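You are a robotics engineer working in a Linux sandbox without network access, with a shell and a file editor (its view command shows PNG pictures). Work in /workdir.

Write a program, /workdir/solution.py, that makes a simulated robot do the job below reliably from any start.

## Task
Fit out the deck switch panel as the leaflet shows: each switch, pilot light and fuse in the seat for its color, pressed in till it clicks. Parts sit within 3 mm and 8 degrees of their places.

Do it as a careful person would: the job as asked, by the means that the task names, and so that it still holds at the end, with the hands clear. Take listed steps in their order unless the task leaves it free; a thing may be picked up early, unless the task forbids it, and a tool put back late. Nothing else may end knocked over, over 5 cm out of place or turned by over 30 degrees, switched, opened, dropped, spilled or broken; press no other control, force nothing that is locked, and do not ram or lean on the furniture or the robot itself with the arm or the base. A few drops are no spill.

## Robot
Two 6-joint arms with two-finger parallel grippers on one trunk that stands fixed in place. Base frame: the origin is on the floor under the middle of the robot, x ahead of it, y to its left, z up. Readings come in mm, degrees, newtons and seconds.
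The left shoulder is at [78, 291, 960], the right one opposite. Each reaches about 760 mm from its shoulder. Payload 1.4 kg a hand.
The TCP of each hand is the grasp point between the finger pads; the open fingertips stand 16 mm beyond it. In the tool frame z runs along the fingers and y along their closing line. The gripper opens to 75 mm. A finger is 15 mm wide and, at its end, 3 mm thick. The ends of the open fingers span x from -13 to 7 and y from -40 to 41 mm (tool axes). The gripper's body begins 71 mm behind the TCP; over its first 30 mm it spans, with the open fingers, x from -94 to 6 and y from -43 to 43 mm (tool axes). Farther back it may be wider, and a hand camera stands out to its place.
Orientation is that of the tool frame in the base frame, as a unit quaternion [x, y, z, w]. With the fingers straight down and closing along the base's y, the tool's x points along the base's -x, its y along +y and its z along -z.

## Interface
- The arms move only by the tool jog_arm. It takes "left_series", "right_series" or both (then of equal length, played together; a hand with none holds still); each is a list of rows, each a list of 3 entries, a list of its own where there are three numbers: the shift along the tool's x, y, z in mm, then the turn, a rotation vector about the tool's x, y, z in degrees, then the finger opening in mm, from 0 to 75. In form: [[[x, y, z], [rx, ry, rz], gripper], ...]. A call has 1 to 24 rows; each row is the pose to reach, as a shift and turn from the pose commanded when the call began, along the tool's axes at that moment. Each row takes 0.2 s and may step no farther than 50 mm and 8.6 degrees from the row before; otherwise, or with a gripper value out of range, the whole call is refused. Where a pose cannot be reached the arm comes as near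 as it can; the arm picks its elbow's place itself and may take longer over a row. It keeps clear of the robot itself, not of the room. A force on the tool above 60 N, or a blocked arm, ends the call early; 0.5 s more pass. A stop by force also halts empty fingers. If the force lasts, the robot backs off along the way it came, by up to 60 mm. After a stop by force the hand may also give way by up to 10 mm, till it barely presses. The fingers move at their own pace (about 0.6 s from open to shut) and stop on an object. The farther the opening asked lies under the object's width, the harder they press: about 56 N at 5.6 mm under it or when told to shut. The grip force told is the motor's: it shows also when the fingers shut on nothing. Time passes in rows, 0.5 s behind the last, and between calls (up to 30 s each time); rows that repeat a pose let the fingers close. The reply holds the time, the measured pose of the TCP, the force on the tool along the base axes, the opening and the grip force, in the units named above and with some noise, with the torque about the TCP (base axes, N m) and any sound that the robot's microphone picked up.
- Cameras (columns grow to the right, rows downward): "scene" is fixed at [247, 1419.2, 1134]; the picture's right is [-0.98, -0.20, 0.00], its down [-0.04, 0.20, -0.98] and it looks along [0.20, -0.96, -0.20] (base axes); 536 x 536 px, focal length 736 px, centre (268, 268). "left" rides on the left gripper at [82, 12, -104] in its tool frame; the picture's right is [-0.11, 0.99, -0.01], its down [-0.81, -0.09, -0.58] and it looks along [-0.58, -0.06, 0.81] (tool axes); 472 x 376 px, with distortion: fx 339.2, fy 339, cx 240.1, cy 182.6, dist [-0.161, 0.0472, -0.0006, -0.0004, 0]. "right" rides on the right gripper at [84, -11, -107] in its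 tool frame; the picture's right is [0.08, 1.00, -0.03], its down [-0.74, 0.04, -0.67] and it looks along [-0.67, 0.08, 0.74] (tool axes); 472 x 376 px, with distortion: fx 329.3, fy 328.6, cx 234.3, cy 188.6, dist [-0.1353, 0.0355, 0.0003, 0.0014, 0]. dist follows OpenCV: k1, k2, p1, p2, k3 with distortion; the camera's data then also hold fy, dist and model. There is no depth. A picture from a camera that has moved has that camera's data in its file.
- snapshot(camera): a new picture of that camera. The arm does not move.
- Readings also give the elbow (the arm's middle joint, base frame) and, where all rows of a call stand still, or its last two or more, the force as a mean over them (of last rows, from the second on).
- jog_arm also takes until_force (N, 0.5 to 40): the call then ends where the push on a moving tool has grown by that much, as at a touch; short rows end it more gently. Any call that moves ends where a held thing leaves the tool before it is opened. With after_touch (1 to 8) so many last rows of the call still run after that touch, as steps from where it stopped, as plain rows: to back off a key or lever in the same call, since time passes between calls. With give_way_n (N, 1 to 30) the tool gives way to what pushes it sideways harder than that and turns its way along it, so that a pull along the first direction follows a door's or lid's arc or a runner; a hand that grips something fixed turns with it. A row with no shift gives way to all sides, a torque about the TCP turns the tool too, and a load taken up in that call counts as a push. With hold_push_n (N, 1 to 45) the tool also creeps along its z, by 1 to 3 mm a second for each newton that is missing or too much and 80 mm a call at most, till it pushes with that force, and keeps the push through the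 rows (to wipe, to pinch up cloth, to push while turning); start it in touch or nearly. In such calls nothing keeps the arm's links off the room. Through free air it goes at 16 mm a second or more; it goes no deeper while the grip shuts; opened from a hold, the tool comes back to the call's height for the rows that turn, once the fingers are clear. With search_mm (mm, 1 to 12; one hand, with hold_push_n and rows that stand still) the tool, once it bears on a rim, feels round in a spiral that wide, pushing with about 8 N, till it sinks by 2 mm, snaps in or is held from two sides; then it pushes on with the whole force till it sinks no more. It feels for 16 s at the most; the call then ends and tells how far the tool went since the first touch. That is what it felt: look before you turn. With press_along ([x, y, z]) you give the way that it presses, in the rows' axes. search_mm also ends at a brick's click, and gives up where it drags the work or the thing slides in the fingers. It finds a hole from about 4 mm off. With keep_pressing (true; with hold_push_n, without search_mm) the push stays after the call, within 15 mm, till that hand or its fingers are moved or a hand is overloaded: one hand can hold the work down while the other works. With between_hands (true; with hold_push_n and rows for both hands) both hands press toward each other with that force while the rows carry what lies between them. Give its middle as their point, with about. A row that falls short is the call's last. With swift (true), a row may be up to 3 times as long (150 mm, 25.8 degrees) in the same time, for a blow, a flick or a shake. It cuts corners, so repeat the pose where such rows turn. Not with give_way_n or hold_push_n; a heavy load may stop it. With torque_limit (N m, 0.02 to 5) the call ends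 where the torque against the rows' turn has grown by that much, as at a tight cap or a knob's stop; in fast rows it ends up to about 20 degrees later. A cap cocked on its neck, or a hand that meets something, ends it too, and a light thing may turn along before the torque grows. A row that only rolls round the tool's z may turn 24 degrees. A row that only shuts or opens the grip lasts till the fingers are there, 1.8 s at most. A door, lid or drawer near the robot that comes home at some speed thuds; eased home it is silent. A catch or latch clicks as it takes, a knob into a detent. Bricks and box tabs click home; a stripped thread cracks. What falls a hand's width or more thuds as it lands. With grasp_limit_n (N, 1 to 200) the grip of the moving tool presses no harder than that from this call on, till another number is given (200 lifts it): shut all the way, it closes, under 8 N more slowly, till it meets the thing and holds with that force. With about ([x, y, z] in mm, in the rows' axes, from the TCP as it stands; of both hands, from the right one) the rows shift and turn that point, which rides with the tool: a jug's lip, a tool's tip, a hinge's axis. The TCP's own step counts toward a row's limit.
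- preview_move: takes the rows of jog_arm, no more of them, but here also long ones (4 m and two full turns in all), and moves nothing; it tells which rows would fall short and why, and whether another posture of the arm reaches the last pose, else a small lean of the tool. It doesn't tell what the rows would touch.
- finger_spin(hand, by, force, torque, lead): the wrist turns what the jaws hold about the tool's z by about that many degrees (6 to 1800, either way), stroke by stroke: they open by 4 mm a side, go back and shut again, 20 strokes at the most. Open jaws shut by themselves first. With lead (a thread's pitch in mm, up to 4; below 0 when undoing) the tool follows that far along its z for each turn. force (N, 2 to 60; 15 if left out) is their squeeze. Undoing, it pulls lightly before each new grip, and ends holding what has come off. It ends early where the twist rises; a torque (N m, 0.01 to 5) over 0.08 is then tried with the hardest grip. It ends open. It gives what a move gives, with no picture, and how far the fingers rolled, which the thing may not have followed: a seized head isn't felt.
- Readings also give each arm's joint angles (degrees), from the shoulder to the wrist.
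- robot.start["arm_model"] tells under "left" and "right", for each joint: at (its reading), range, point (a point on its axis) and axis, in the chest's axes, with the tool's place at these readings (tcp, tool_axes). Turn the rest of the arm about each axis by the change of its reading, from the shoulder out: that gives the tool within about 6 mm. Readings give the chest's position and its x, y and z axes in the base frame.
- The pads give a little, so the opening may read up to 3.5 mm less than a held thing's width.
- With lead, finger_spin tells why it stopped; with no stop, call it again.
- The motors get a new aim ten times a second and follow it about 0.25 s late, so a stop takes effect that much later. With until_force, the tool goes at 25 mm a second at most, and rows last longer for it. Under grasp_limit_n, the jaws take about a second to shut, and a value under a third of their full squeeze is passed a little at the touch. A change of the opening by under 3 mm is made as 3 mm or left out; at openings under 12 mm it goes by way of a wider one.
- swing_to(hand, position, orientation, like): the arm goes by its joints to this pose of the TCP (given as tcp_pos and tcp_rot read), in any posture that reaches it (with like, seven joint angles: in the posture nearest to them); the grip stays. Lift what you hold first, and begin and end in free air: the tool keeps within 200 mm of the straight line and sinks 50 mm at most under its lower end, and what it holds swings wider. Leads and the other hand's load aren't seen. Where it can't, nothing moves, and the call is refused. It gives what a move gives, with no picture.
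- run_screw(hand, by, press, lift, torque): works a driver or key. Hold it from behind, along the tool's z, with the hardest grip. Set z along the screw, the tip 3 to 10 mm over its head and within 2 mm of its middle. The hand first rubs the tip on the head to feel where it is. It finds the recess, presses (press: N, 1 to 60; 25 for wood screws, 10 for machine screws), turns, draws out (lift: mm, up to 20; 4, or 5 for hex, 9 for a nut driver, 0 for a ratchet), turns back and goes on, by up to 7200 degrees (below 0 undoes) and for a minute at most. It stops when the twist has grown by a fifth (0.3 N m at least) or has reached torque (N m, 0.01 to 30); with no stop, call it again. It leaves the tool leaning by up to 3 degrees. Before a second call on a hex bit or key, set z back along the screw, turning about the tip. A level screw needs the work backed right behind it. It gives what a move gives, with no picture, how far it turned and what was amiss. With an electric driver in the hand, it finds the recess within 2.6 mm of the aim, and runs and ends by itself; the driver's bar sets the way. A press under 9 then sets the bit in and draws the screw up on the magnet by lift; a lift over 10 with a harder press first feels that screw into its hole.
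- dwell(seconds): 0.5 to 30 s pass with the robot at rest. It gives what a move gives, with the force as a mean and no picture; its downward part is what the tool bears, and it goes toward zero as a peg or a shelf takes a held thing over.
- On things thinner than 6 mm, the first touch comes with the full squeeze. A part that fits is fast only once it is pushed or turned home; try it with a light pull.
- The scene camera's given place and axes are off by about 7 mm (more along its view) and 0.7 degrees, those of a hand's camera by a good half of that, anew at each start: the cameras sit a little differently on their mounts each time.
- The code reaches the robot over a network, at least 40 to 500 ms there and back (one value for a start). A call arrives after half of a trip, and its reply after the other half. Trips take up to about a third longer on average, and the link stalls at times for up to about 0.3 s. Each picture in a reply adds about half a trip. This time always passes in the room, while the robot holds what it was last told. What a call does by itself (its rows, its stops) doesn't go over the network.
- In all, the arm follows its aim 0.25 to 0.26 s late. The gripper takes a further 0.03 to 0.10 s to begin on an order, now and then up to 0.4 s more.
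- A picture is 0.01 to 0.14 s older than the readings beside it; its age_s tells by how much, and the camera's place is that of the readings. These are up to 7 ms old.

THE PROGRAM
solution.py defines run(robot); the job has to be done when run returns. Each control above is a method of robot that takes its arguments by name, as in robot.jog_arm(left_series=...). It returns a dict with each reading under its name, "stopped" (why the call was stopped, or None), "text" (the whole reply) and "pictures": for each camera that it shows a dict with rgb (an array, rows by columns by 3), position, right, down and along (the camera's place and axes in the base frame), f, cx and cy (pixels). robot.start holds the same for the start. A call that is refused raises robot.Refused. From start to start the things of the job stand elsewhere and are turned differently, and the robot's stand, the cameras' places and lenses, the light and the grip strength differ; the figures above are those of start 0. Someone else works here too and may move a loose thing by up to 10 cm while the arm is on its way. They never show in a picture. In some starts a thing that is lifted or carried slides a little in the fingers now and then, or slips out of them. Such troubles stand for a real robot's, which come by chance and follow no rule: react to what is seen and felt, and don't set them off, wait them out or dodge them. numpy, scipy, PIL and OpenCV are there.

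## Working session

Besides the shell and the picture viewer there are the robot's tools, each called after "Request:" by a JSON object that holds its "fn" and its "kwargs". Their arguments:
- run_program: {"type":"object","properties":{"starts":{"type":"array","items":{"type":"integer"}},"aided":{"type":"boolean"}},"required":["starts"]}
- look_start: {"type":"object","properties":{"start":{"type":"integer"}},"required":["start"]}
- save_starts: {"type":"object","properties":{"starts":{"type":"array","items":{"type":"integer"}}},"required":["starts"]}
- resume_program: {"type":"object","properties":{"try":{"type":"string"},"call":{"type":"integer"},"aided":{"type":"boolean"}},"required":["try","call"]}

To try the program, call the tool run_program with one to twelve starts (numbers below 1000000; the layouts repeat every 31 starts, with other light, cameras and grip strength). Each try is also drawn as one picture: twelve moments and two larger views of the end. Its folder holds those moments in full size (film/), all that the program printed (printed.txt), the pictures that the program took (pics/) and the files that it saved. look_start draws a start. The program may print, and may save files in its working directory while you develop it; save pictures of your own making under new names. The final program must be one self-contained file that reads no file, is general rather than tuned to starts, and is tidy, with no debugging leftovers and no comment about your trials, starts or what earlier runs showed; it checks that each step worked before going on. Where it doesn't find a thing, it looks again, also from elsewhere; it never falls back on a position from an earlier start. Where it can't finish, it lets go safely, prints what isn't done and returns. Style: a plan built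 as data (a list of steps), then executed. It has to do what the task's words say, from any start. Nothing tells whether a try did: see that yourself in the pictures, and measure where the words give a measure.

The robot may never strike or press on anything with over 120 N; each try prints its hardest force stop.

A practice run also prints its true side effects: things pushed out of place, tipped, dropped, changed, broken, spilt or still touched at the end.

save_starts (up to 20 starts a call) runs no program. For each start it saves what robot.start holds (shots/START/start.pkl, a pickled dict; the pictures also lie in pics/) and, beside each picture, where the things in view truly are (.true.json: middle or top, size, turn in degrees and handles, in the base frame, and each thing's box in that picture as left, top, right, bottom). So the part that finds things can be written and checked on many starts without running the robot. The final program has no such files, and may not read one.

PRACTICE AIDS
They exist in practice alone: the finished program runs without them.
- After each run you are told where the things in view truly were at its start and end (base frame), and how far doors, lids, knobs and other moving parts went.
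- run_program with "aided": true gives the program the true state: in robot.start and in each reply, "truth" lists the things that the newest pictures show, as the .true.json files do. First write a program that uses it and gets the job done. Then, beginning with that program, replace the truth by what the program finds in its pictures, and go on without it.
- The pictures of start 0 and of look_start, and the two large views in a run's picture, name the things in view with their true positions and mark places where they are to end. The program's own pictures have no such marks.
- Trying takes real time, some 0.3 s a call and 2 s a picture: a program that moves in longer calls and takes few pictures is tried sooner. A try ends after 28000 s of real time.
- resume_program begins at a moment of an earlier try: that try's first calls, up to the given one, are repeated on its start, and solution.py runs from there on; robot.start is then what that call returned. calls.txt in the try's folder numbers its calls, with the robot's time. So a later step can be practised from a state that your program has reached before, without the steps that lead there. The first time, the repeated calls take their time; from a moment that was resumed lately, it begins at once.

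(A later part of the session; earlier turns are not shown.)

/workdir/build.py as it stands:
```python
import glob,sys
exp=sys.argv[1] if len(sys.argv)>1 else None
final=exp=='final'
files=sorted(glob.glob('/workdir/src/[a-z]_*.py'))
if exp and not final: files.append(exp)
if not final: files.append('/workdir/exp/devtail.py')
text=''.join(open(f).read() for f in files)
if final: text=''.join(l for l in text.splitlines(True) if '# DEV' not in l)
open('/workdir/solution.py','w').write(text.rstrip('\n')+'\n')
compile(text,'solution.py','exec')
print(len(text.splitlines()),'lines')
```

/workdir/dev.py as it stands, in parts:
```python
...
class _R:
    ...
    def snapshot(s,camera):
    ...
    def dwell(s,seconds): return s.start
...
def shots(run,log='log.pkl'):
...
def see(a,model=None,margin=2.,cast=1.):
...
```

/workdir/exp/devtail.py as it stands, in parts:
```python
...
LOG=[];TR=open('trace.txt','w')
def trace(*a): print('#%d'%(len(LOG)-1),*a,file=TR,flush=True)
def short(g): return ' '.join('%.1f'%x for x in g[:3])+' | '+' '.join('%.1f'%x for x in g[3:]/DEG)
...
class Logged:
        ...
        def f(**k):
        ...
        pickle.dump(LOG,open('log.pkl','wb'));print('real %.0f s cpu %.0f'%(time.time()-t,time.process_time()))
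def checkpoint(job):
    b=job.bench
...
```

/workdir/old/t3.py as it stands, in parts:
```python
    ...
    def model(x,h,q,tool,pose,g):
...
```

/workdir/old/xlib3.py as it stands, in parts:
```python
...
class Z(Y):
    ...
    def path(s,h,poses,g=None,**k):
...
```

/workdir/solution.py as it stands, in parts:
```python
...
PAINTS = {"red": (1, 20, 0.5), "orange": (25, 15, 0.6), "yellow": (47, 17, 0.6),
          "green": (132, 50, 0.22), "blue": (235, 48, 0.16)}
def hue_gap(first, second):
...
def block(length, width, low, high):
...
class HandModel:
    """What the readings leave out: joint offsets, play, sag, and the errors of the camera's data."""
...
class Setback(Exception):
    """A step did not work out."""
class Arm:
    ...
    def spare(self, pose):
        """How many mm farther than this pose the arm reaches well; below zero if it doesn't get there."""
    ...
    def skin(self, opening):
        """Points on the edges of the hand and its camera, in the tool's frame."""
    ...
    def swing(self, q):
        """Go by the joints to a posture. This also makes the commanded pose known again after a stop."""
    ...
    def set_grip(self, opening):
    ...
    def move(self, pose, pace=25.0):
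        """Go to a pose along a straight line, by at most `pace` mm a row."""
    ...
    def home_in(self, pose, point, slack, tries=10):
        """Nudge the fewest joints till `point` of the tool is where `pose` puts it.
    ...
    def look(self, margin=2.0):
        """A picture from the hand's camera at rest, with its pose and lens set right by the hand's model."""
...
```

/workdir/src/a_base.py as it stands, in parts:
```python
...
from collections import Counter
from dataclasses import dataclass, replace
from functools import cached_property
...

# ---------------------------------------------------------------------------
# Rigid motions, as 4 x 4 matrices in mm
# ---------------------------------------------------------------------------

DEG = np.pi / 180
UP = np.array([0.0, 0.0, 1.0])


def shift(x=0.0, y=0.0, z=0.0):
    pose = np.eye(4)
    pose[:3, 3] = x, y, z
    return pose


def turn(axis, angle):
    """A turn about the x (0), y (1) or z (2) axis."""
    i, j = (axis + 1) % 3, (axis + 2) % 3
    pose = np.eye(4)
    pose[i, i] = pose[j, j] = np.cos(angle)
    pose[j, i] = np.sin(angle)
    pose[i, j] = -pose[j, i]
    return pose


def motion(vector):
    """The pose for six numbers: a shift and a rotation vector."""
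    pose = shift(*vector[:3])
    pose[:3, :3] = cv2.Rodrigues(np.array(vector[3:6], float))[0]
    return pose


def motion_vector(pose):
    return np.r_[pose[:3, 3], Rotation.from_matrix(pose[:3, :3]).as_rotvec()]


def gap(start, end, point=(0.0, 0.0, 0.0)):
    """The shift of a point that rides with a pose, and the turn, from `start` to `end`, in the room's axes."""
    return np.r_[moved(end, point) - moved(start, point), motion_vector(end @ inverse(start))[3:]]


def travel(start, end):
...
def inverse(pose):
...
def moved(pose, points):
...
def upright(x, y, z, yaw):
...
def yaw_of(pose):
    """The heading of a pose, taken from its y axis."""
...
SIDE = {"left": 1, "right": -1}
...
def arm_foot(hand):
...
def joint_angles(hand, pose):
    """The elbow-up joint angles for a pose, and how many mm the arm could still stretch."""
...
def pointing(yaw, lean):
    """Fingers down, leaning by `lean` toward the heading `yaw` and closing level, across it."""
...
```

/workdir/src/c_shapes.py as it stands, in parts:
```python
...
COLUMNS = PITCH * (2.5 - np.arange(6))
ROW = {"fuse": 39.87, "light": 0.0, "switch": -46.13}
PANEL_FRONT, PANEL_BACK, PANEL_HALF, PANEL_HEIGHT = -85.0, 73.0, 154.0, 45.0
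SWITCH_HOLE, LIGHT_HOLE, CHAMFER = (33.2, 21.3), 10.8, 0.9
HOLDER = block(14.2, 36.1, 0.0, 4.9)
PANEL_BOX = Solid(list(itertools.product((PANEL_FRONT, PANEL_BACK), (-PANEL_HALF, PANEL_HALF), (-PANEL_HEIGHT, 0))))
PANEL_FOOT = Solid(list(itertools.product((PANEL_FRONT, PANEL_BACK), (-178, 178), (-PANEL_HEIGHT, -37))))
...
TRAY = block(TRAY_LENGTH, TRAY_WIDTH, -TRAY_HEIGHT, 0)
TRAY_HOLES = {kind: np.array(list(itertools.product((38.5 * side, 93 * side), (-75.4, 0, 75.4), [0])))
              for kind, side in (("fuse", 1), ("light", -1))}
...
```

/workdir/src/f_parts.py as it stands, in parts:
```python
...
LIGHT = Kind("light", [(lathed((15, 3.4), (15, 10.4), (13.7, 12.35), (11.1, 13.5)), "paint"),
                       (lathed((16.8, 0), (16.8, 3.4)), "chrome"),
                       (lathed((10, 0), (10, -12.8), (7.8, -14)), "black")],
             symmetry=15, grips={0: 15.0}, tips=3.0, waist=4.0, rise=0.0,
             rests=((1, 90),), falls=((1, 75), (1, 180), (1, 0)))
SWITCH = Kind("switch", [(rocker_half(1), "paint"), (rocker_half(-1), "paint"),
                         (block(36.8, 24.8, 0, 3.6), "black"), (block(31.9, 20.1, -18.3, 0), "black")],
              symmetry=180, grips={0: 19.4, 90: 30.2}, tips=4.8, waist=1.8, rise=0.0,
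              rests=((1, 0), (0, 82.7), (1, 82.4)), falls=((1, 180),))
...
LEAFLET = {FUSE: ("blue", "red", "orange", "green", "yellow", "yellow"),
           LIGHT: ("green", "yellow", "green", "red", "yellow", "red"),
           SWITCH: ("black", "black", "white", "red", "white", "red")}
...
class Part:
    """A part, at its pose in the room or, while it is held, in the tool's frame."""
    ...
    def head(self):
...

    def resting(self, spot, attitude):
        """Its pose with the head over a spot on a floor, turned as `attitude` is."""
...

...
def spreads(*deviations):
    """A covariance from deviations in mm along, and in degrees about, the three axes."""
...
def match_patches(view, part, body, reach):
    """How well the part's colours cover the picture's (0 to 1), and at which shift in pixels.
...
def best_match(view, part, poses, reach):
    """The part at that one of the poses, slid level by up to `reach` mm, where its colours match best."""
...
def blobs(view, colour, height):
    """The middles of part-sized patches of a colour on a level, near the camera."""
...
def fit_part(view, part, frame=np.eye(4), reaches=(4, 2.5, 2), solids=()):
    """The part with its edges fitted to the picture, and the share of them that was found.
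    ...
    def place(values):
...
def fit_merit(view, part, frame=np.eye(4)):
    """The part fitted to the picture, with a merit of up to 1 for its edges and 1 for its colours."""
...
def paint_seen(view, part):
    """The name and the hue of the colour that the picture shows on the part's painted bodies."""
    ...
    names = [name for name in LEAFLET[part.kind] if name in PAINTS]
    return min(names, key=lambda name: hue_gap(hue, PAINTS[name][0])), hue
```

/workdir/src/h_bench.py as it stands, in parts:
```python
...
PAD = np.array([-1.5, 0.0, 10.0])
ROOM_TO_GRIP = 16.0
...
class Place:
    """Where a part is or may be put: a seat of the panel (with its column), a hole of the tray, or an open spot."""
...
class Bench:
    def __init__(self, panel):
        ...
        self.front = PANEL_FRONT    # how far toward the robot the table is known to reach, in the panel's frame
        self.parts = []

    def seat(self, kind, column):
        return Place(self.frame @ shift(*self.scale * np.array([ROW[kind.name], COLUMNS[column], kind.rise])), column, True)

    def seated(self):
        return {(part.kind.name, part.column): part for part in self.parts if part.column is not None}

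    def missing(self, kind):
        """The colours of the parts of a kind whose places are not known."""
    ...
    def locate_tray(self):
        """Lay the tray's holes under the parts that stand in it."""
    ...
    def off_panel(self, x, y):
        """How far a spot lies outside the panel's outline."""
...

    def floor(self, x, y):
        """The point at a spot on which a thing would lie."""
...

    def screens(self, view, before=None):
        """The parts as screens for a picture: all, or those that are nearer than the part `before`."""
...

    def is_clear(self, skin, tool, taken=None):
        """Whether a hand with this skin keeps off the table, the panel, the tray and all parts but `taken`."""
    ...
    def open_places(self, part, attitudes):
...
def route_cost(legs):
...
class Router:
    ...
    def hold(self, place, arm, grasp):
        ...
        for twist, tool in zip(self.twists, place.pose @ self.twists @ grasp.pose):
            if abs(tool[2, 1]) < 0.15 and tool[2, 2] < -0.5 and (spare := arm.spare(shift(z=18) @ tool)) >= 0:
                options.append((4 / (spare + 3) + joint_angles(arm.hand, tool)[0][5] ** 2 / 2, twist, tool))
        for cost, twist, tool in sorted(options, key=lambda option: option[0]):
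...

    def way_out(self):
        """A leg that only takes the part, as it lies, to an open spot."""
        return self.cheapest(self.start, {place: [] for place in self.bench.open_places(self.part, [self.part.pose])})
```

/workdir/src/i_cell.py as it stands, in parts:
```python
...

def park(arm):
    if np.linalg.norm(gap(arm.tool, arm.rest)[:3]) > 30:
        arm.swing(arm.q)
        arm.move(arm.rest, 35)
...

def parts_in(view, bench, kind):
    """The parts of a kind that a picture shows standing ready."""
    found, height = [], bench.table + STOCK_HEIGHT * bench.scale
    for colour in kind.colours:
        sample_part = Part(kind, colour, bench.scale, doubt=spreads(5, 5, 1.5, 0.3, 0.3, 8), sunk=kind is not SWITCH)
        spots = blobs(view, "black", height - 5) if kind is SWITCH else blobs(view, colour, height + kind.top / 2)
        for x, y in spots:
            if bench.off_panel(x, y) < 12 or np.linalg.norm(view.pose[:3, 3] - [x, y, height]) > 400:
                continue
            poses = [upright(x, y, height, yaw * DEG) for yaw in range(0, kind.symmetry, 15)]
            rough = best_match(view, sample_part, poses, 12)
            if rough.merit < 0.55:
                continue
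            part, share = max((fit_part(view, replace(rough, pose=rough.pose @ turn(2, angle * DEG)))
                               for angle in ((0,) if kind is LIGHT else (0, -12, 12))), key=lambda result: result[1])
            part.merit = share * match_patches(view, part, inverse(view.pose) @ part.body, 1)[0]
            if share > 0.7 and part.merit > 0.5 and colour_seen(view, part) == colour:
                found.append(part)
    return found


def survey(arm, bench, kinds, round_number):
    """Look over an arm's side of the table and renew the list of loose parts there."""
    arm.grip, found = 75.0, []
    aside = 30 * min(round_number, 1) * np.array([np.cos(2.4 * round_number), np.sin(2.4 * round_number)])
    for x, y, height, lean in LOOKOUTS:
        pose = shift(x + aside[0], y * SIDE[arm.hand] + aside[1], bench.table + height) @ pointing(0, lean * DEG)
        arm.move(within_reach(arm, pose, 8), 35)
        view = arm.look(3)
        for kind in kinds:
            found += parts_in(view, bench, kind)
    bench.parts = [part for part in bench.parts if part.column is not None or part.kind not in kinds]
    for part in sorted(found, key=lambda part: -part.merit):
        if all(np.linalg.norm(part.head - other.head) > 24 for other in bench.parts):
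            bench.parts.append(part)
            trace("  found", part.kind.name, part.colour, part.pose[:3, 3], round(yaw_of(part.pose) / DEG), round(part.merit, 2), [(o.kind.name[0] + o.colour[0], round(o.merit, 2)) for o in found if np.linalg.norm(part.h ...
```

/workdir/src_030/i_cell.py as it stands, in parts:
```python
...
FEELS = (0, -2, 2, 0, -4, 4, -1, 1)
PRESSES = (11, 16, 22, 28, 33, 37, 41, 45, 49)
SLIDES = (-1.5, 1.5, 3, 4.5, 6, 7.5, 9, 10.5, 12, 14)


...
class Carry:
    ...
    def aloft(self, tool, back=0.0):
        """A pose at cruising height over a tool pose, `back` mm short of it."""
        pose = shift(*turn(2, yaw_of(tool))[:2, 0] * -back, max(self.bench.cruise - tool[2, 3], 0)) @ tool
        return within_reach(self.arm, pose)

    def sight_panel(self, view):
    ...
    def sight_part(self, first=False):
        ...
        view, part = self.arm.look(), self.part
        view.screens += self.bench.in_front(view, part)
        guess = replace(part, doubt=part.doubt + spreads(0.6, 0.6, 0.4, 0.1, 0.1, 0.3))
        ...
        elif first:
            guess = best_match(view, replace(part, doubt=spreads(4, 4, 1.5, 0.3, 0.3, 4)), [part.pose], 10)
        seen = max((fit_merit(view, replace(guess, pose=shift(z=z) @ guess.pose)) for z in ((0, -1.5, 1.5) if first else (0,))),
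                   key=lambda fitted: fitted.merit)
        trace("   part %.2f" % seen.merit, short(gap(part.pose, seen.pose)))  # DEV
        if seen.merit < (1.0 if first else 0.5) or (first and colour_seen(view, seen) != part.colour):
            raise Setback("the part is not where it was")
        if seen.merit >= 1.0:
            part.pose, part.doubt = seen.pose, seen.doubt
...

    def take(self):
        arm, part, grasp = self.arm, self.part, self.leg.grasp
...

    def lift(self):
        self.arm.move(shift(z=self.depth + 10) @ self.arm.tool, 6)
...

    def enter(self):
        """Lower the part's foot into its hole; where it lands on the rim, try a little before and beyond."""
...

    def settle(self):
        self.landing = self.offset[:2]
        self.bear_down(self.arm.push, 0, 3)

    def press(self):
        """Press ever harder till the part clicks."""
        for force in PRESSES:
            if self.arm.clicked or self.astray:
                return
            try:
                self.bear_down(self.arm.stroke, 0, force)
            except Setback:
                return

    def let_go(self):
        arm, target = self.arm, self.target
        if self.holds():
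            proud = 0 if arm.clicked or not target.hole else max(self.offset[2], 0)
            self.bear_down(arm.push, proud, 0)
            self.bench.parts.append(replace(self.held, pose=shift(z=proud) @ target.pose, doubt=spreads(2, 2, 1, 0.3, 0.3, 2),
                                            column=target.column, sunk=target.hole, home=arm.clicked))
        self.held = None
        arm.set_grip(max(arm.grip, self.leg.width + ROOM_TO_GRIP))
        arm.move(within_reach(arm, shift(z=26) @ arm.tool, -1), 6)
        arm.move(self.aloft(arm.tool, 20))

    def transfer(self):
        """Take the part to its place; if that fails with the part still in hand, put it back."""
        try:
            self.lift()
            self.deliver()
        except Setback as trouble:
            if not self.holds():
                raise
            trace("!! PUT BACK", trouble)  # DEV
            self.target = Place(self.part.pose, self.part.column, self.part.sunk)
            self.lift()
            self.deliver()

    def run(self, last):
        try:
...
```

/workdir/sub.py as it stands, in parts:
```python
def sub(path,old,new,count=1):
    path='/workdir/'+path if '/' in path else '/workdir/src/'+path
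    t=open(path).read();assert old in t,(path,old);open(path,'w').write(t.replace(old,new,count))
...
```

```bash
cd /workdir && cat > /tmp/e1.py <<'E'
import sys;sys.path.insert(0,'/workdir')
from sub import *
sub('f_parts.py','''    return min(names, key=lambda name: hue_gap(hue, PAINTS[name][0])), hue
''','''    return min(names, key=lambda name: hue_gap(hue, PAINTS[name][0])), (hue + 60) % 360 - 60
''')
cut('i_cell.py','def parts_in(',None,'''def parts_in(view, bench, kind):
    """The parts of a kind that a picture shows standing ready."""
    found, height = [], bench.tray[2, 3]
    for colour in dict.fromkeys(LEAFLET[kind]):
        sample_part = Part(kind, colour, bench.scale, doubt=spreads(5, 5, 1.5, 0.3, 0.3, 8), sunk=kind is not SWITCH)
        spots = blobs(view, "black", height - 5) if kind is SWITCH else blobs(view, colour, height + kind.top / 2)
        for x, y in spots:
            if bench.off_panel(x, y) < 12 or np.linalg.norm(view.pose[:3, 3] - [x, y, height]) > 400:
                continue
            poses = [upright(x, y, height, yaw * DEG) for yaw in range(0, kind.symmetry, 15)]
            rough = best_match(view, sample_part, poses, 12)
            if rough.merit < 0.55:
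                continue
            part, share = max((fit_part(view, replace(rough, pose=rough.pose @ turn(2, angle * DEG)))
                               for angle in ((0,) if kind is LIGHT else (0, -12, 12))), key=lambda result: result[1])
            part.merit = share * match_patches(view, part, inverse(view.pose) @ part.body, 1)[0]
            name, part.hue = paint_seen(view, part)
            if share > 0.7 and part.merit > 0.5 and name == colour:
                found.append(part)
    return found


def share_out(parts, colours):
    """Give the parts the colours that are to be found, so that their hues fit best on the whole."""
    def misfit(part, colour):
        if part.hue is None or colour not in PAINTS:
            return 0 if colour == part.colour else 9
        return min(hue_gap(part.hue, PAINTS[colour][0]) / PAINTS[colour][1], 3) ** 2

    misfits = np.reshape([misfit(part, colour) for part in parts for colour in colours], (len(parts), len(colours)))
    pairs = zip(*linear_sum_assignment(misfits - np.reshape([part.merit for part in parts], (-1, 1))))
    return [replace(parts[i], colour=colours[j]) for i, j in pairs if misfits[i, j] < 1]


def survey(arm, bench, kinds, round_number):
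    """Look over an arm's side of the table, in each round from other places, and list the parts that stand there."""
    arm.grip, found, distinct = 75.0, [], []
    aside = 30 * min(round_number, 1) * np.array([np.cos(2.4 * round_number), np.sin(2.4 * round_number)])
    for x, y, height, lean in LOOKOUTS:
        pose = shift(x + aside[0], y * SIDE[arm.hand] + aside[1], bench.table + height) @ pointing(0, lean * DEG)
        arm.move(within_reach(arm, pose, 8), 35)
        view = arm.look(3)
        for kind in kinds:
            found += parts_in(view, bench, kind)
    bench.parts = [part for part in bench.parts if part.kind not in kinds or part.column is not None or part.fallen]
    for part in sorted(found, key=lambda part: -part.merit):
        if not any(part.overlaps(other) for other in bench.parts + distinct):
            hues = [other.hue for other in found if part.overlaps(other) and other.hue is not None]
            distinct.append(part if part.hue is None else replace(part, hue=np.median(hues)))
    for kind in kinds:
        bench.parts += share_out([part for part in distinct if part.kind is kind], bench.missing(kind))
        trace("  found", kind.name, len(distinct), [(p.colour, p.hue and round(p.hue), *p.pose[:2, 3].round(), round(float(p.merit), 2)) for p in bench.parts if p.kind is kind], "missing", bench.missing(kind))  # DEV
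    bench.locate_tray()


''')
sub('f_parts.py','''    def resting(self''','''    def overlaps(self, other):
        return np.linalg.norm(self.head - other.head) < 22

    def resting(self''')
open('/workdir/src/j_search.py','w').write('''# ---------------------------------------------------------------------------
# Searching for a part that has been moved or has fallen
# ---------------------------------------------------------------------------

SIGHT = np.array([-0.47, 0.0, 0.88])    # the middle of a hand camera's free view, in the tool's axes


def vantage(arm, bench, spot, aside):
    """A pose from which the camera sees a spot, heading `aside` degrees off the arm's own line; or None."""
    toward = spot - arm_foot(arm.hand)
    for lean in range(0, 33, 8):
        tool = shift(z=bench.cruise - 15) @ pointing(np.arctan2(toward[1], toward[0]) + aside * DEG, lean * DEG)
        eye, sight = moved(tool, arm.camera[:3, 3]), tool[:3, :3] @ SIGHT
        pose = shift(*(spot - eye - sight * (spot[2] - eye[2]) / sight[2])) @ tool
        if arm.spare(pose) > 3:
            return pose
    return None


def look_at(arm, bench, spot, asides):
    """Pictures of a spot from several sides, in which all that is known is screened off."""
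    arm.grip = 75.0
    for pose in (vantage(arm, bench, spot, aside) for aside in asides):
        if pose is not None:
            arm.move(pose, 30)
            view = arm.look(3)
            view.screens += bench.screens(view) + bench.fixtures(view)
            yield view


def lies(bench, part, floor):
    """The ways in which a part may have come to rest on a floor, in groups of like headings."""
    kind = part.kind
    poses = [(part.resting(floor, turn(axis, tilt * DEG)), False) for axis, tilt in kind.rests + kind.falls]
    poses += [(place.pose, True) for place in bench.holes(kind) if np.hypot(*(place.pose[:2, 3] - floor[:2])) < 20]
    for pose, sunk in poses:
        pivot = shift(*replace(part, pose=pose).head)
        yaws = np.arange(0, kind.symmetry if abs(pose[2, 2]) > 0.99 else 360, 15) * DEG
        for group in np.array_split(yaws, (len(yaws) + 2) // 3):
            yield replace(part, sunk=sunk), [pivot @ turn(2, yaw) @ inverse(pivot) @ pose for yaw in group]


def glimpses(view, bench, part):
    """For each patch in the picture that could be the part, the likeliest poses; the best patches first."""
    patches = []
    for level in (bench.table, bench.tray[2, 3], bench.panel[2, 3]):
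        for x, y in blobs(view, "black" if part.kind is SWITCH else part.colour, level + 8):
            floors = [bench.floor(x + dx, y + dy)[2] for dx, dy in itertools.product((-8, 8), repeat=2)]
            if level in floors and bench.is_on_site(x, y) and np.linalg.norm(view.pose[:3, 3] - [x, y, level]) < 360:
                guesses = [best_match(view, *lie, 12) for lie in lies(bench, part, np.array([x, y, level]))]
                patches.append(sorted(guesses, key=lambda guess: -guess.merit)[:12])
    return sorted((guesses for guesses in patches if guesses[0].merit > 0.4), key=lambda guesses: -guesses[0].merit)


def fit_all(views, part):
    """The part fitted to several pictures, with its mean merit in them."""
    loose = part.doubt
    for _ in range(2):
        part, merits = replace(part, doubt=loose), []
        for view in views:
            part = fit_merit(view, replace(part, doubt=part.doubt + spreads(0.6, 0.6, 0.3, 0.2, 0.2, 0.3)))
            merits.append(part.merit)
    return replace(part, merit=np.mean(merits))


def search_at(arm, bench, spot, aside, kind):
    """Look round a spot for the missing parts of a kind, and list those that are made out from several sides."""
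    for view in look_at(arm, bench, spot, [aside]):
        for colour in dict.fromkeys(bench.missing(kind)):
            wanted = Part(kind, colour, bench.scale, doubt=spreads(3, 3, 1.5, 4, 4, 7))
            for glimpse, *_ in glimpses(view, bench, wanted)[:3]:
                if colour in bench.missing(kind) and not any(glimpse.overlaps(other) for other in bench.decoys):
                    make_out(arm, bench, glimpse)


def make_out(arm, bench, glimpse):
    views = list(look_at(arm, bench, glimpse.head, (-40, 0, 40)))
    guesses = [(guess, number) for number, view in enumerate(views) for guesses in glimpses(view, bench, glimpse)
               for guess in guesses[:6] if np.linalg.norm(guess.head - glimpse.head) < 45]
    fits = [fit_all(views[number:] + views[:number], guess) for guess, number in guesses]
    part = max(fits, key=lambda fit: fit.merit, default=glimpse)
    trace("  glimpse", glimpse.colour, glimpse.head, round(float(glimpse.merit), 2), len(views), [(round(float(f.merit), 2), *f.head.round(), *(np.arcsin(f.pose[2, :3].clip(-1, 1)) / DEG).round(), f.sunk) for f in sorted(fits, key=lambda f: -f.merit)[:4]])  # DEV
    if part.merit > 1.1:
        bench.add(part)
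    else:
        bench.decoys.append(glimpse)


''')
sub('h_bench.py','''        self.parts = []
''','''        self.parts = []
        self.decoys = []            # patches that were looked into during a search and were no part
        self.last_seen = self.frame[:3, 3]
''')
sub('h_bench.py','''    def seated(self):''','''    def holes(self, kind):
        """The seats and the holes of the tray that take a kind of part."""
        return ([self.seat(kind, column) for column in range(6)]
                + [Place(upright(*moved(self.tray, hole), yaw_of(self.tray)), hole=True) for hole in TRAY_HOLES.get(kind.name, ())])

    def add(self, part):
        """List a part that has been found, with the hole that it may stand in."""
        part.sunk, part.column = False, None
        for hole in self.holes(part.kind):
            x, y, z = gap(hole.pose, part.pose)[:3]
            if part.pose[2, 2] > 0.8 and np.hypot(x, y) < 7 and z < -part.kind.foot * part.scale - 3:
                part.sunk, part.column = True, hole.column
        self.parts.append(part)

    def lose(self, part):
        self.parts.remove(part)
        self.last_seen = part.head

    def seated(self):''')
sub('h_bench.py','''    def floor(self''','''    def is_on_site(self, x, y):
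        """Whether a spot lies on the part of the table that is worked on, short of what stands behind the panel."""
        return self.front - 110 < moved(inverse(self.frame), [x, y, 0])[0] < PANEL_BACK + 40

    def floor(self''')
sub('h_bench.py','''    def is_clear(self''','''    def fixtures(self, view):
        """The tray, the panel and the dark patches of its seats, as screens for a picture."""
        back = inverse(view.pose)
        seats = [(SEAT_PATCH[kind], back @ self.panel @ shift(ROW[kind], y), 1.5) for kind in ROW for y in COLUMNS]
        return seats + [(PANEL_BOX, back @ self.panel, -2.0), (TRAY, back @ self.tray, -2.5)]

    def is_clear(self''')
sub('c_shapes.py','''PANEL_BOX =''','''SEAT_PATCH = {"fuse": HOLDER, "light": block(LIGHT_HOLE, LIGHT_HOLE, -2, -1.5), "switch": block(*SWITCH_HOLE, -2, -1.5)}
PANEL_BOX =''')
cut('h_bench.py','    def way_out(',None,'''    def way_out(self):
        """A leg that takes a part which lies awkwardly to an open spot, and sets it down aslant so that it tips over."""
        attitudes = [turn(axis, sense * 65 * DEG) @ turn(2, -yaw_of_level(self.part.pose)) @ self.part.pose for axis in (0, 1) for sense in (1, -1)]
        return self.cheapest(self.start, {place: [] for place in self.bench.open_places(self.part, attitudes)})


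''')
sub('h_bench.py','''attitudes = [turn(axis, sense * 65 * DEG) @ turn(2, -yaw_of_level(self.part.pose)) @ self.part.pose for axis in (0, 1) for sense in (1, -1)]''',
'''pose = self.part.pose
        attitudes = [pose @ turn(axis, angle * DEG) for axis in range(3) for angle in (-65, 65) if abs(pose[2, axis]) < 0.6]''')
sub('h_bench.py','''            if abs(tool[2, 1]) < 0.15 and tool[2, 2] < -0.5 and (spare := arm.spare(shift(z=18) @ tool)) >= 0:
                options.append((4 / (spare + 3) + joint_angles(arm.hand, tool)[0][5] ** 2 / 2, twist, tool))''',
'''            if abs(tool[2, 1]) < 0.25 and tool[2, 2] < -0.5 and (spare := arm.spare(shift(z=18) @ tool)) >= 0:
                cost = 4 / (spare + 3) + joint_angles(arm.hand, tool)[0][5] ** 2 / 2 + 5 * abs(tool[2, 1])
                options.append((cost, twist, tool))''')

# ---- carry
sub('k_carry.py','''PRESSES = (11, 16, 22, 28, 33, 37, 41, 45, 49)
SLIDES = (-1.5, 1.5, 3, 4.5, 6, 7.5, 9, 10.5, 12, 14)
''','''NUDGES = (7, 11, 16)
PRESSES = (16, 22, 28, 33, 37, 41, 45, 49)
SLIDES = (-4.5, -3, -1.5, 1.5, 3, 4.5, 6, 7.5, 9, 10.5, 12, 14)


class Gone(Setback):
    """A part is not where it was seen."""
''')
sub('k_carry.py','''        pose = shift(*turn(2, yaw_of(tool))[:2, 0] * -back, max(self.bench.cruise - tool[2, 3], 0)) @ tool
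        return within_reach(self.arm, pose)
''','''        over = upright(*tool[:2, 3], max(self.bench.cruise, tool[2, 3]), yaw_of(tool))
        return within_reach(self.arm, over @ shift(-back) @ pointing(0, max(-np.arcsin(tool[2, 0]), -10 * DEG)))
''')
sub('k_carry.py','self.bench.in_front(view, part)','self.bench.screens(view, part)')
sub('k_carry.py','''            guess = best_match(view, replace(part, doubt=spreads(4, 4, 1.5, 0.3, 0.3, 4)), [part.pose], 10)
        seen = max((fit_merit(view, replace(guess, pose=shift(z=z) @ guess.pose)) for z in ((0, -1.5, 1.5) if first else (0,))),
                   key=lambda fitted: fitted.merit)
''','''            guess = best_match(view, replace(part, doubt=part.doubt + spreads(4, 4, 1.2, 0, 0, 4)), [part.pose], 10)
        changes = ((0, 0), (-1.5, 0), (1.5, 0), (0, -10), (0, 10))[:1 if not first else 5 if part.column is None else 3]
        seen = max((fit_merit(view, replace(guess, pose=upright(*guess.head + z * UP, yaw * DEG) @ shift(*-guess.head) @ guess.pose))
                    for z, yaw in changes), key=lambda fitted: fitted.merit)
''')
sub('k_carry.py','''        if seen.merit < (1.0 if first else 0.5) or (first and colour_seen(view, seen) != part.colour):
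            raise Setback("the part is not where it was")
''','''        if seen.merit < (1.05 if first else 0.6):
            self.bench.lose(part)
            raise Gone("the part is not where it was")
''')
cut('k_carry.py','    def take(self):','    def lift(self):','''    def approach(self):
        """Bring the open fingers round the part, with a look at it after each move."""
        arm, part, grasp = self.arm, self.part, self.leg.grasp
        arm.grip = min(self.leg.width + 34, 75)
        arm.move(self.aloft(part.pose @ grasp, 50), 35)
        lookout = within_reach(arm, shift(*turn(2, yaw_of(part.pose @ grasp))[:2, 0] * -35, 60) @ part.pose @ grasp)
        if not self.bench.is_clear(arm.skin(arm.grip), shift(z=-10) @ lookout):
            lookout = self.aloft(lookout)
        arm.move(lookout)
        self.sight_part(first=True)
        arm.grip = self.leg.width + ROOM_TO_GRIP
        for height, pace in ((26, 15), (1, 6)):
            arm.move(shift(z=height) @ part.pose @ grasp, pace)
            self.sight_part()
        arm.home_in(part.pose @ grasp, PAD, (0.9, 0.8, 1.5))
        self.sight_part()
        trace("  at part", arm.tries, short(gap(part.pose @ grasp, arm.tool, PAD)))  # DEV

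    def take(self):
        """Shut the fingers gently on the part. They square it up between them; in their plane it stays as it was."""
        arm, part, grasp, before = self.arm, self.part, self.leg.grasp, self.arm.tool
        self.bench.lose(part)
        arm.set_grip(0.0, by_way_of=np.arange(self.leg.width + 9, max(self.leg.width - 7, 0), -3.2))
        trace("  shut", short(gap(before, arm.tool, PAD)), arm.opening)  # DEV
        free = np.array([1, 0, 1, 0, 1, 0])
        into_tool = np.kron(np.eye(2), before[:3, :3].T) * free[:, None]
        self.held = replace(part, pose=motion(free * motion_vector(inverse(before) @ part.pose @ grasp)) @ inverse(grasp),
                            doubt=into_tool @ part.doubt @ into_tool.T + spreads(0.3, 0.5, 0.3, 0.5, 1, 0.5),
                            sunk=False, column=None)
        if not self.holds():
            raise Setback("the fingers missed the part")

''')
cut('k_carry.py','    def enter(self):',None,'''    def settle(self):
        self.landing = self.offset[:2]
        self.bear_down(self.arm.push, 0, 3)

    @property
    def entered(self):
        return self.arm.clicked or (self.depth - self.offset[2] > 6.3 and not self.astray)

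    def enter(self):
        """Lower the part's foot into its hole; where it lands on the rim, try a little before and beyond."""
        arm = self.arm
        for ahead in FEELS:
            arm.move(self.over_target(self.depth + 5, ahead), 6)
            self.inspect()
            arm.home_in(self.over_target(self.depth + 3, ahead), moved(self.held.pose, -self.depth * UP), (0.6, 1.2, 1.5))
            trace("  hover", ahead, arm.tries, short(self.offset))  # DEV
            arm.move(self.over_target(self.depth - 9, ahead), 2.5)
            trace("   down", short(self.offset), arm.force)  # DEV
            self.settle()
            for force in NUDGES:
                if not self.entered and not self.astray:
                    self.bear_down(arm.stroke, 0, force)
            if self.entered:
                return
            trace("!! RIM")  # DEV
            arm.move(shift(z=self.depth + 3 - self.offset[2]) @ arm.tool, 4)
        raise Setback("the part does not go into its hole")

    def deliver(self):
        """Carry the part to its place and lower it till it is borne there."""
        arm, self.fix = self.arm, np.eye(4)
        arm.move(self.aloft(self.over_target(0)))
        arm.move(within_reach(arm, self.over_target(self.depth + 24)), 15)
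        self.inspect()
        if self.target.hole:
            self.enter()
        else:
            arm.move(shift(*self.offset[:2]) @ self.over_target(0), 3)
            trace("   lowered", short(self.offset), arm.force)  # DEV

    def transfer(self):
        """Take the part to its place; if that fails with the part still in hand, put it back."""
        try:
            self.lift()
            self.deliver()
        except Setback as trouble:  # DEV
            trace("!! TRANSFER", trouble)  # DEV
            self.put_back(trouble)  # DEV
        except Setback as trouble:
            self.put_back(trouble)

    def put_back(self, trouble):
        if not self.holds():
            raise trouble
        if not self.arm.clicked:
            self.target = Place(self.part.pose, self.part.column, self.part.sunk)
            self.lift()
            self.deliver()

    def press(self):
        """Press ever harder till the part clicks."""
        self.held.presses += 1
        for force in PRESSES:
            if not self.arm.clicked and not self.astray:
                self.bear_down(self.arm.stroke, 0, force)

    def let_go(self):
        """Open the fingers and draw the hand off. The part is listed again if it has got to its place."""
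        arm, target = self.arm, self.target
        if self.held:
            self.bench.last_seen = arm.tool[:3, 3]
        if self.held and (arm.clicked or (self.holds() and not self.astray)):
            proud = 0 if arm.clicked or not target.hole else max(self.offset[2], 0)
            part = replace(self.held, pose=shift(z=proud) @ target.pose, doubt=spreads(2, 2, 1, 0.3, 0.3, 2),
                           column=target.column, sunk=target.hole, home=arm.clicked)
            if not part.fallen:
                self.bench.parts.append(part)
            with suppress(Setback):
                self.bear_down(arm.push, proud, 0)
        with suppress(Setback):
            arm.set_grip(max(arm.grip, self.leg.width + ROOM_TO_GRIP))
        with suppress(Setback):
            arm.move(within_reach(arm, shift(z=26) @ arm.tool, -1), 6)
        arm.move(self.aloft(arm.tool, 20))

    def run(self):
        part = self.part
        self.arm.clicked = False
        try:
            self.approach()
            self.take()
            if part.column is None or part.column != self.target.column:
                self.transfer()
            self.settle()
            if self.target.column is not None and LEAFLET[part.kind][self.target.column] == part.colour:
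                self.press()
        finally:
            self.let_go()


''')
sub('k_carry.py','''        except Setback as trouble:  # DEV
            trace("!! TRANSFER", trouble)  # DEV
            self.put_back(trouble)  # DEV
        except Setback as trouble:
            self.put_back(trouble)

    def put_back(self, trouble):
        if not self.holds():
            raise trouble
        if not self.arm.clicked:
            self.target''','''        except Setback:
            if self.arm.clicked or not self.holds():
                raise
            trace("!! PUT BACK", traceback.format_exc()[-60:])  # DEV
            self.target''')
sub('a_base.py','from dataclasses','from contextlib import suppress\nfrom dataclasses')
open('/workdir/src/z_main.py','w').write('''# ---------------------------------------------------------------------------
# The plan
# ---------------------------------------------------------------------------

SEARCH_GRID = list(itertools.product(range(320, 700, 120), range(-560, 641, 150)))


class Job:
    def __init__(self, robot):
        self.arms = {hand: Arm(robot, hand) for hand in SIDE}
        self.bench = None
        self.surveys, self.vain_searches = Counter(), Counter()

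    def call_on(self, arm):
        """Give an arm the table to itself."""
        for other in self.arms.values():
            if other is not arm:
                park(other)
        arm.swing(arm.q)

    def measure(self):
        self.bench = measure_up(list(self.arms.values()))

    def is_measured(self):
        return self.bench is not None

    def look_over(self, hand):
        self.call_on(self.arms[hand])
        survey(self.arms[hand], self.bench, [kind for kind in LEAFLET if STOCK_SIDE[kind] == hand], self.surveys[hand])
        if not self.surveys[hand]:
            self.bench.front = min([self.bench.front] + [moved(inverse(self.bench.frame), part.head)[0] for part in self.bench.parts])
        self.surveys[hand] += 1

    def is_listed(self, hand):
        return self.is_measured() and not any(self.bench.missing(kind) for kind in LEAFLET if STOCK_SIDE[kind] == hand)

    def search(self, kind):
        """Search for the missing parts of a kind, outward from where one was last seen."""
        bench, aside = self.bench, (0, 30, -30)[self.vain_searches[kind]]
        bench.decoys, origin = [], bench.last_seen[:2]
        for x, y in [origin] + sorted(SEARCH_GRID, key=lambda spot: np.linalg.norm(spot - origin)):
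            spot = bench.floor(x, y)
            arm = min(self.arms.values(), key=lambda arm: np.linalg.norm(arm_foot(arm.hand) - spot))
            if bench.missing(kind) and bench.is_on_site(x, y):
                self.call_on(arm)
                search_at(arm, bench, spot, aside, kind)
        self.vain_searches[kind] += bool(bench.missing(kind))

    def next_leg(self, kind, column):
        """The part to be moved toward a seat, and its next leg. One that has fallen goes before one that stands ready."""
        bench, colour = self.bench, LEAFLET[kind][column]
        occupant = bench.seated().get((kind.name, column))
        parts = [occupant] if occupant else [part for part in bench.parts if part.kind is kind
                                             and (part.column is None or LEAFLET[kind][part.column] != colour)]
        routers = [Router(bench, list(self.arms.values()), part) for part in parts if part.colour == colour and part.presses < 3]
        routes = [(router.part, router.route(bench.seat(kind, column)) or router.part.fallen and router.way_out())
                  for router in routers]
        routes = [(part, legs) for part, legs in routes if legs]
        if not routes:
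            return None
        part, legs = min(routes, key=lambda route: (not route[0].fallen, route_cost(route[1])))
        trace(colour, kind.name, column + 1, part.head, (np.arcsin(part.pose[2, :3].clip(-1, 1)) / DEG).round(), show(legs))  # DEV
        return part, legs[0]

    def fill(self, kind, column):
        """Work on a seat, leg by leg, till its part has clicked home or nothing more can be tried."""
        for _ in range(10):
            checkpoint(self)  # DEV
            if self.bench.missing(kind) and self.vain_searches[kind] < 3:
                self.search(kind)
            if self.is_filled(kind, column) or not (move := self.next_leg(kind, column)):
                return
            part, leg = move
            self.call_on(leg.arm)
            try:
                Carry(self.bench, part, leg).run()
            except Setback as trouble:
                trace("!! SETBACK", trouble)  # DEV
                if isinstance(trouble, Gone) and part.sunk and part.column is None:
                    self.look_over(STOCK_SIDE[kind])

    def is_filled(self, kind, column):
        return self.is_measured() and any(part.home and (part.kind, part.column) == (kind, column) for part in self.bench.parts)

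    def clear_hands(self):
        for arm in self.arms.values():
            park(arm)

    def are_hands_clear(self):
        return all(is_parked(arm) for arm in self.arms.values())


@dataclass
class Step:
    title: str
    action: Callable
    check: Callable
    arguments: tuple = ()


def make_plan():
    """The stages of the job in their order. Within a stage, a step that has failed is tried again after the others."""
    return [[Step("find the panel", Job.measure, Job.is_measured)],
            [Step(f"find the parts on the {hand}", Job.look_over, Job.is_listed, (hand,)) for hand in SIDE],
            *([Step(f"{colour} {kind.name} in seat {column + 1}", Job.fill, Job.is_filled, (kind, column))
               for column, colour in enumerate(colours)] for kind, colours in LEAFLET.items()),
            [Step("take the hands clear", Job.clear_hands, Job.are_hands_clear)]]


def run(robot):
    job = Job(robot)
    job = dev_job(job, robot)  # DEV
    for stage in make_plan():
        for step in stage * 3:
            if not step.check(job, *step.arguments) and (job.is_measured() or step.action in (Job.measure, Job.clear_hands)):
                try:
                    step.action(job, *step.arguments)
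                except Setback as trouble:
                    print(f"{step.title}: {trouble}")
        for step in stage:
            if not step.check(job, *step.arguments):
                print("not done:", step.title)


''')
sub('a_base.py','from contextlib','from collections.abc import Callable\nfrom contextlib')
sub('i_cell.py','''def park(arm):
    if np.linalg.norm(gap(arm.tool, arm.rest)[:3]) > 30:
''','''def is_parked(arm):
    return np.linalg.norm(gap(arm.tool, arm.rest)[:3]) < 30


def park(arm):
    if not is_parked(arm):
''')
cut('exp/devtail.py','def checkpoint(',None,'''def show(legs):
    if not legs: return 'NONE'
    out=[]
    for l in legs:
        t=l.target.pose@l.grasp
        out.append(f"{l.arm.hand[0]} w{l.width:.0f} lean{-np.arcsin(t[2,0])/DEG:.0f} "+(f"seat{l.target.column+1}" if l.target.hole else f"({t[0,3]:.0f},{t[1,3]:.0f}) tilt{np.arccos(np.clip(l.target.pose[2,2],-1,1))/DEG:.0f}"))
    return ' > '.join(out)+' c%.0f'%route_cost(legs)
def checkpoint(job):
    b=job.bench
    pickle.dump((np.r_[b.frame[:3,3],yaw_of(b.frame),b.scale],{a.hand:(a.model.values,a.aim,a.cast,a.camera,a.play,a.grip) for a in job.arms.values()},
                 [dict(vars(p),kind=p.kind.name) for p in b.parts],(b.tray,b.front,b.last_seen)),open('ck%d.pkl'%(len(LOG)-1),'wb'))
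def dev_job(job,robot):
    return resumed(robot,RESUME) if 'RESUME' in globals() else job
if 'RESUME' in globals():
    _init=Job.__init__
    def _again(job,robot):
        robot.start=dict(robot.dwell(seconds=0.5),pictures={h:robot.snapshot(camera=h)['pictures'][h] for h in SIDE});LOG[0]=('start',{},robot.start);_init(job,robot)
    Job.__init__=_again
def resumed(robot,path):
    panel,st,parts,more=pickle.load(open('/workdir/runs/'+path,'rb'))
    job=Job(robot);job.bench=b=Bench(panel);job.surveys=Counter(SIDE.keys());b.tray,b.front,b.last_seen=more
    for h,a in job.arms.items():
        a.model=HandModel(h,st[h][0]);a.cast=st[h][2];a.aim=st[h][1];a.camera,a.play,a.grip=st[h][3:]
    K={k.name:k for k in LEAFLET}
    b.parts=[Part(**dict(p,kind=K[p['kind']])) for p in parts or []]
    Job.is_listed=lambda s,h:True
    return job
''')
E
python /tmp/e1.py && python build.py && python -m pyflakes solution.py 2>&1 | head
```

```text
1940 lines
python3.13: No module named pyflakes
```

```bash
cd /workdir && cat > /tmp/e2.py <<'E'
import sys;sys.path.insert(0,'/workdir')
from sub import *
cut('h_bench.py','    def fixtures(','    def is_clear(','''    def seat_screens(self, view):
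        back = inverse(view.pose) @ self.panel
        return [(SEAT_PATCH[kind], back @ shift(ROW[kind], y), 1.5) for kind in ROW for y in COLUMNS]

''')
sub('j_search.py','bench.fixtures(view)','bench.seat_screens(view)')
E
python /tmp/e2.py; cat > exp/f1.py <<'E'
_lift=Carry.lift;_n=Counter();_rng=None;PDROP=globals().get('PDROP',0.6)
def lift(s):
    global _rng
    _rng=_rng or np.random.default_rng(int(s.bench.scale*1e4))
    p=s.part
    if p.fallen or p.column is not None or _n[p.kind]>=5 or _rng.random()>PDROP: return _lift(s)
    _n[p.kind]+=1
    s.arm.move(shift(z=s.depth+10)@s.arm.tool,6);s.sight_held(s.arm.look())
    s.arm.move(within_reach(s.arm,shift(*_rng.normal(0,3,2),_rng.uniform(3,30))@s.arm.tool),15)
    trace('!! INJECT',p.kind.name,p.colour,s.arm.tool[:3,3])
    s.arm.set_grip(s.leg.width+8);s.arm.set_grip(0.);raise Setback('injected')
Carry.lift=lift
E
python build.py exp/f1.py; cat > t49.py <<'E'
exec(open('/workdir/t47.py').read().split("if __name__")[0])
# replay survey + glimpses on run 030_start1
run='030_start1';b,arms=load(run)
panel,st,parts=pickle.load(open(f'/workdir/runs/{run}/ck460.pkl','rb'));b.parts=[Part(**dict(p,kind=K[p['kind']])) for p in parts]
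print({k.name:b.missing(k) for k in LEAFLET})
V=[]
for a in shots(run):
    if 440<a.i<460:
        v=see(a,st[a.hand][0],3,st[a.hand][2]);v.screens+=b.screens(v)+b.seat_screens(v);t=time.time()
        g=glimpses(v,b,Part(LIGHT,'green',b.scale,doubt=spreads(3,3,1.5,4,4,7)))
        print(a.i,'%.1f'%(time.time()-t),[(x[0].head.round(),round(x[0].merit,2)) for x in g])
        if g: V.append((v,g))
for v,g in V:
    for x in g[0][:6]:
        t=time.time();f=fit_all([v]+[w for w,_ in V if w is not v],x);print('%.2f %.2f'%(x.merit,f.merit),f.head,f.pose[:3,2],'%.1f'%(time.time()-t))
E
python t49.py
```

```text
1950 lines
{'fuse': ['red'], 'light': ['green'], 'switch': []}
446 0.8 []
448 0.8 []
450 0.8 []
452 1.0 [(array([ 470., -225.,  770.]), np.float64(0.75))]
454 0.7 []
456 1.0 [(array([ 470., -225.,  770.]), np.float64(0.77))]
458 1.0 [(array([ 468., -225.,  770.]), np.float64(0.69))]
0.75 1.68 [ 469.95 -226.03  768.17] [-0.98  0.17 -0.11] 0.1
0.72 1.66 [ 469.91 -226.06  768.2 ] [-0.98  0.16 -0.11] 0.1
0.66 1.35 [ 470.34 -228.85  772.08] [-0.99 -0.01  0.16] 0.1
0.66 1.52 [ 471.58 -226.19  767.79] [-0.06 -0.02  1.  ] 0.1
0.62 1.33 [ 470.35 -228.79  771.99] [-0.99 -0.    0.16] 0.1
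0.46 0.95 [ 463.68 -233.54  780.18] [-0.05 -0.05  1.  ] 0.1
0.77 1.67 [ 469.78 -225.88  768.47] [-0.98  0.17 -0.11] 0.1
0.70 1.67 [ 469.75 -225.9   768.5 ] [-0.98  0.17 -0.11] 0.1
0.68 1.43 [ 470.51 -226.23  771.99] [-0.97  0.15  0.18] 0.1
0.63 1.43 [ 470.48 -226.27  772.03] [-0.97  0.15  0.18] 0.1
0.63 1.39 [ 467.81 -226.42  769.18] [0.02 0.95 0.32] 0.1
0.60 1.25 [ 466.74 -227.57  770.23] [0.3  0.93 0.23] 0.1
0.69 1.66 [ 471.03 -226.37  768.67] [-0.98  0.17 -0.11] 0.1
0.67 1.37 [ 468.02 -226.37  769.55] [0.   0.94 0.35] 0.1
0.64 1.65 [ 470.97 -226.4   768.74] [-0.98  0.16 -0.11] 0.1
0.64 1.47 [ 471.04 -226.51  771.35] [-0.98  0.15  0.1 ] 0.1
0.63 1.38 [ 467.84 -226.39  769.85] [0.1  0.94 0.33] 0.1
0.63 1.21 [ 467.84 -226.32  769.46] [-0.12  0.98  0.12] 0.1
```

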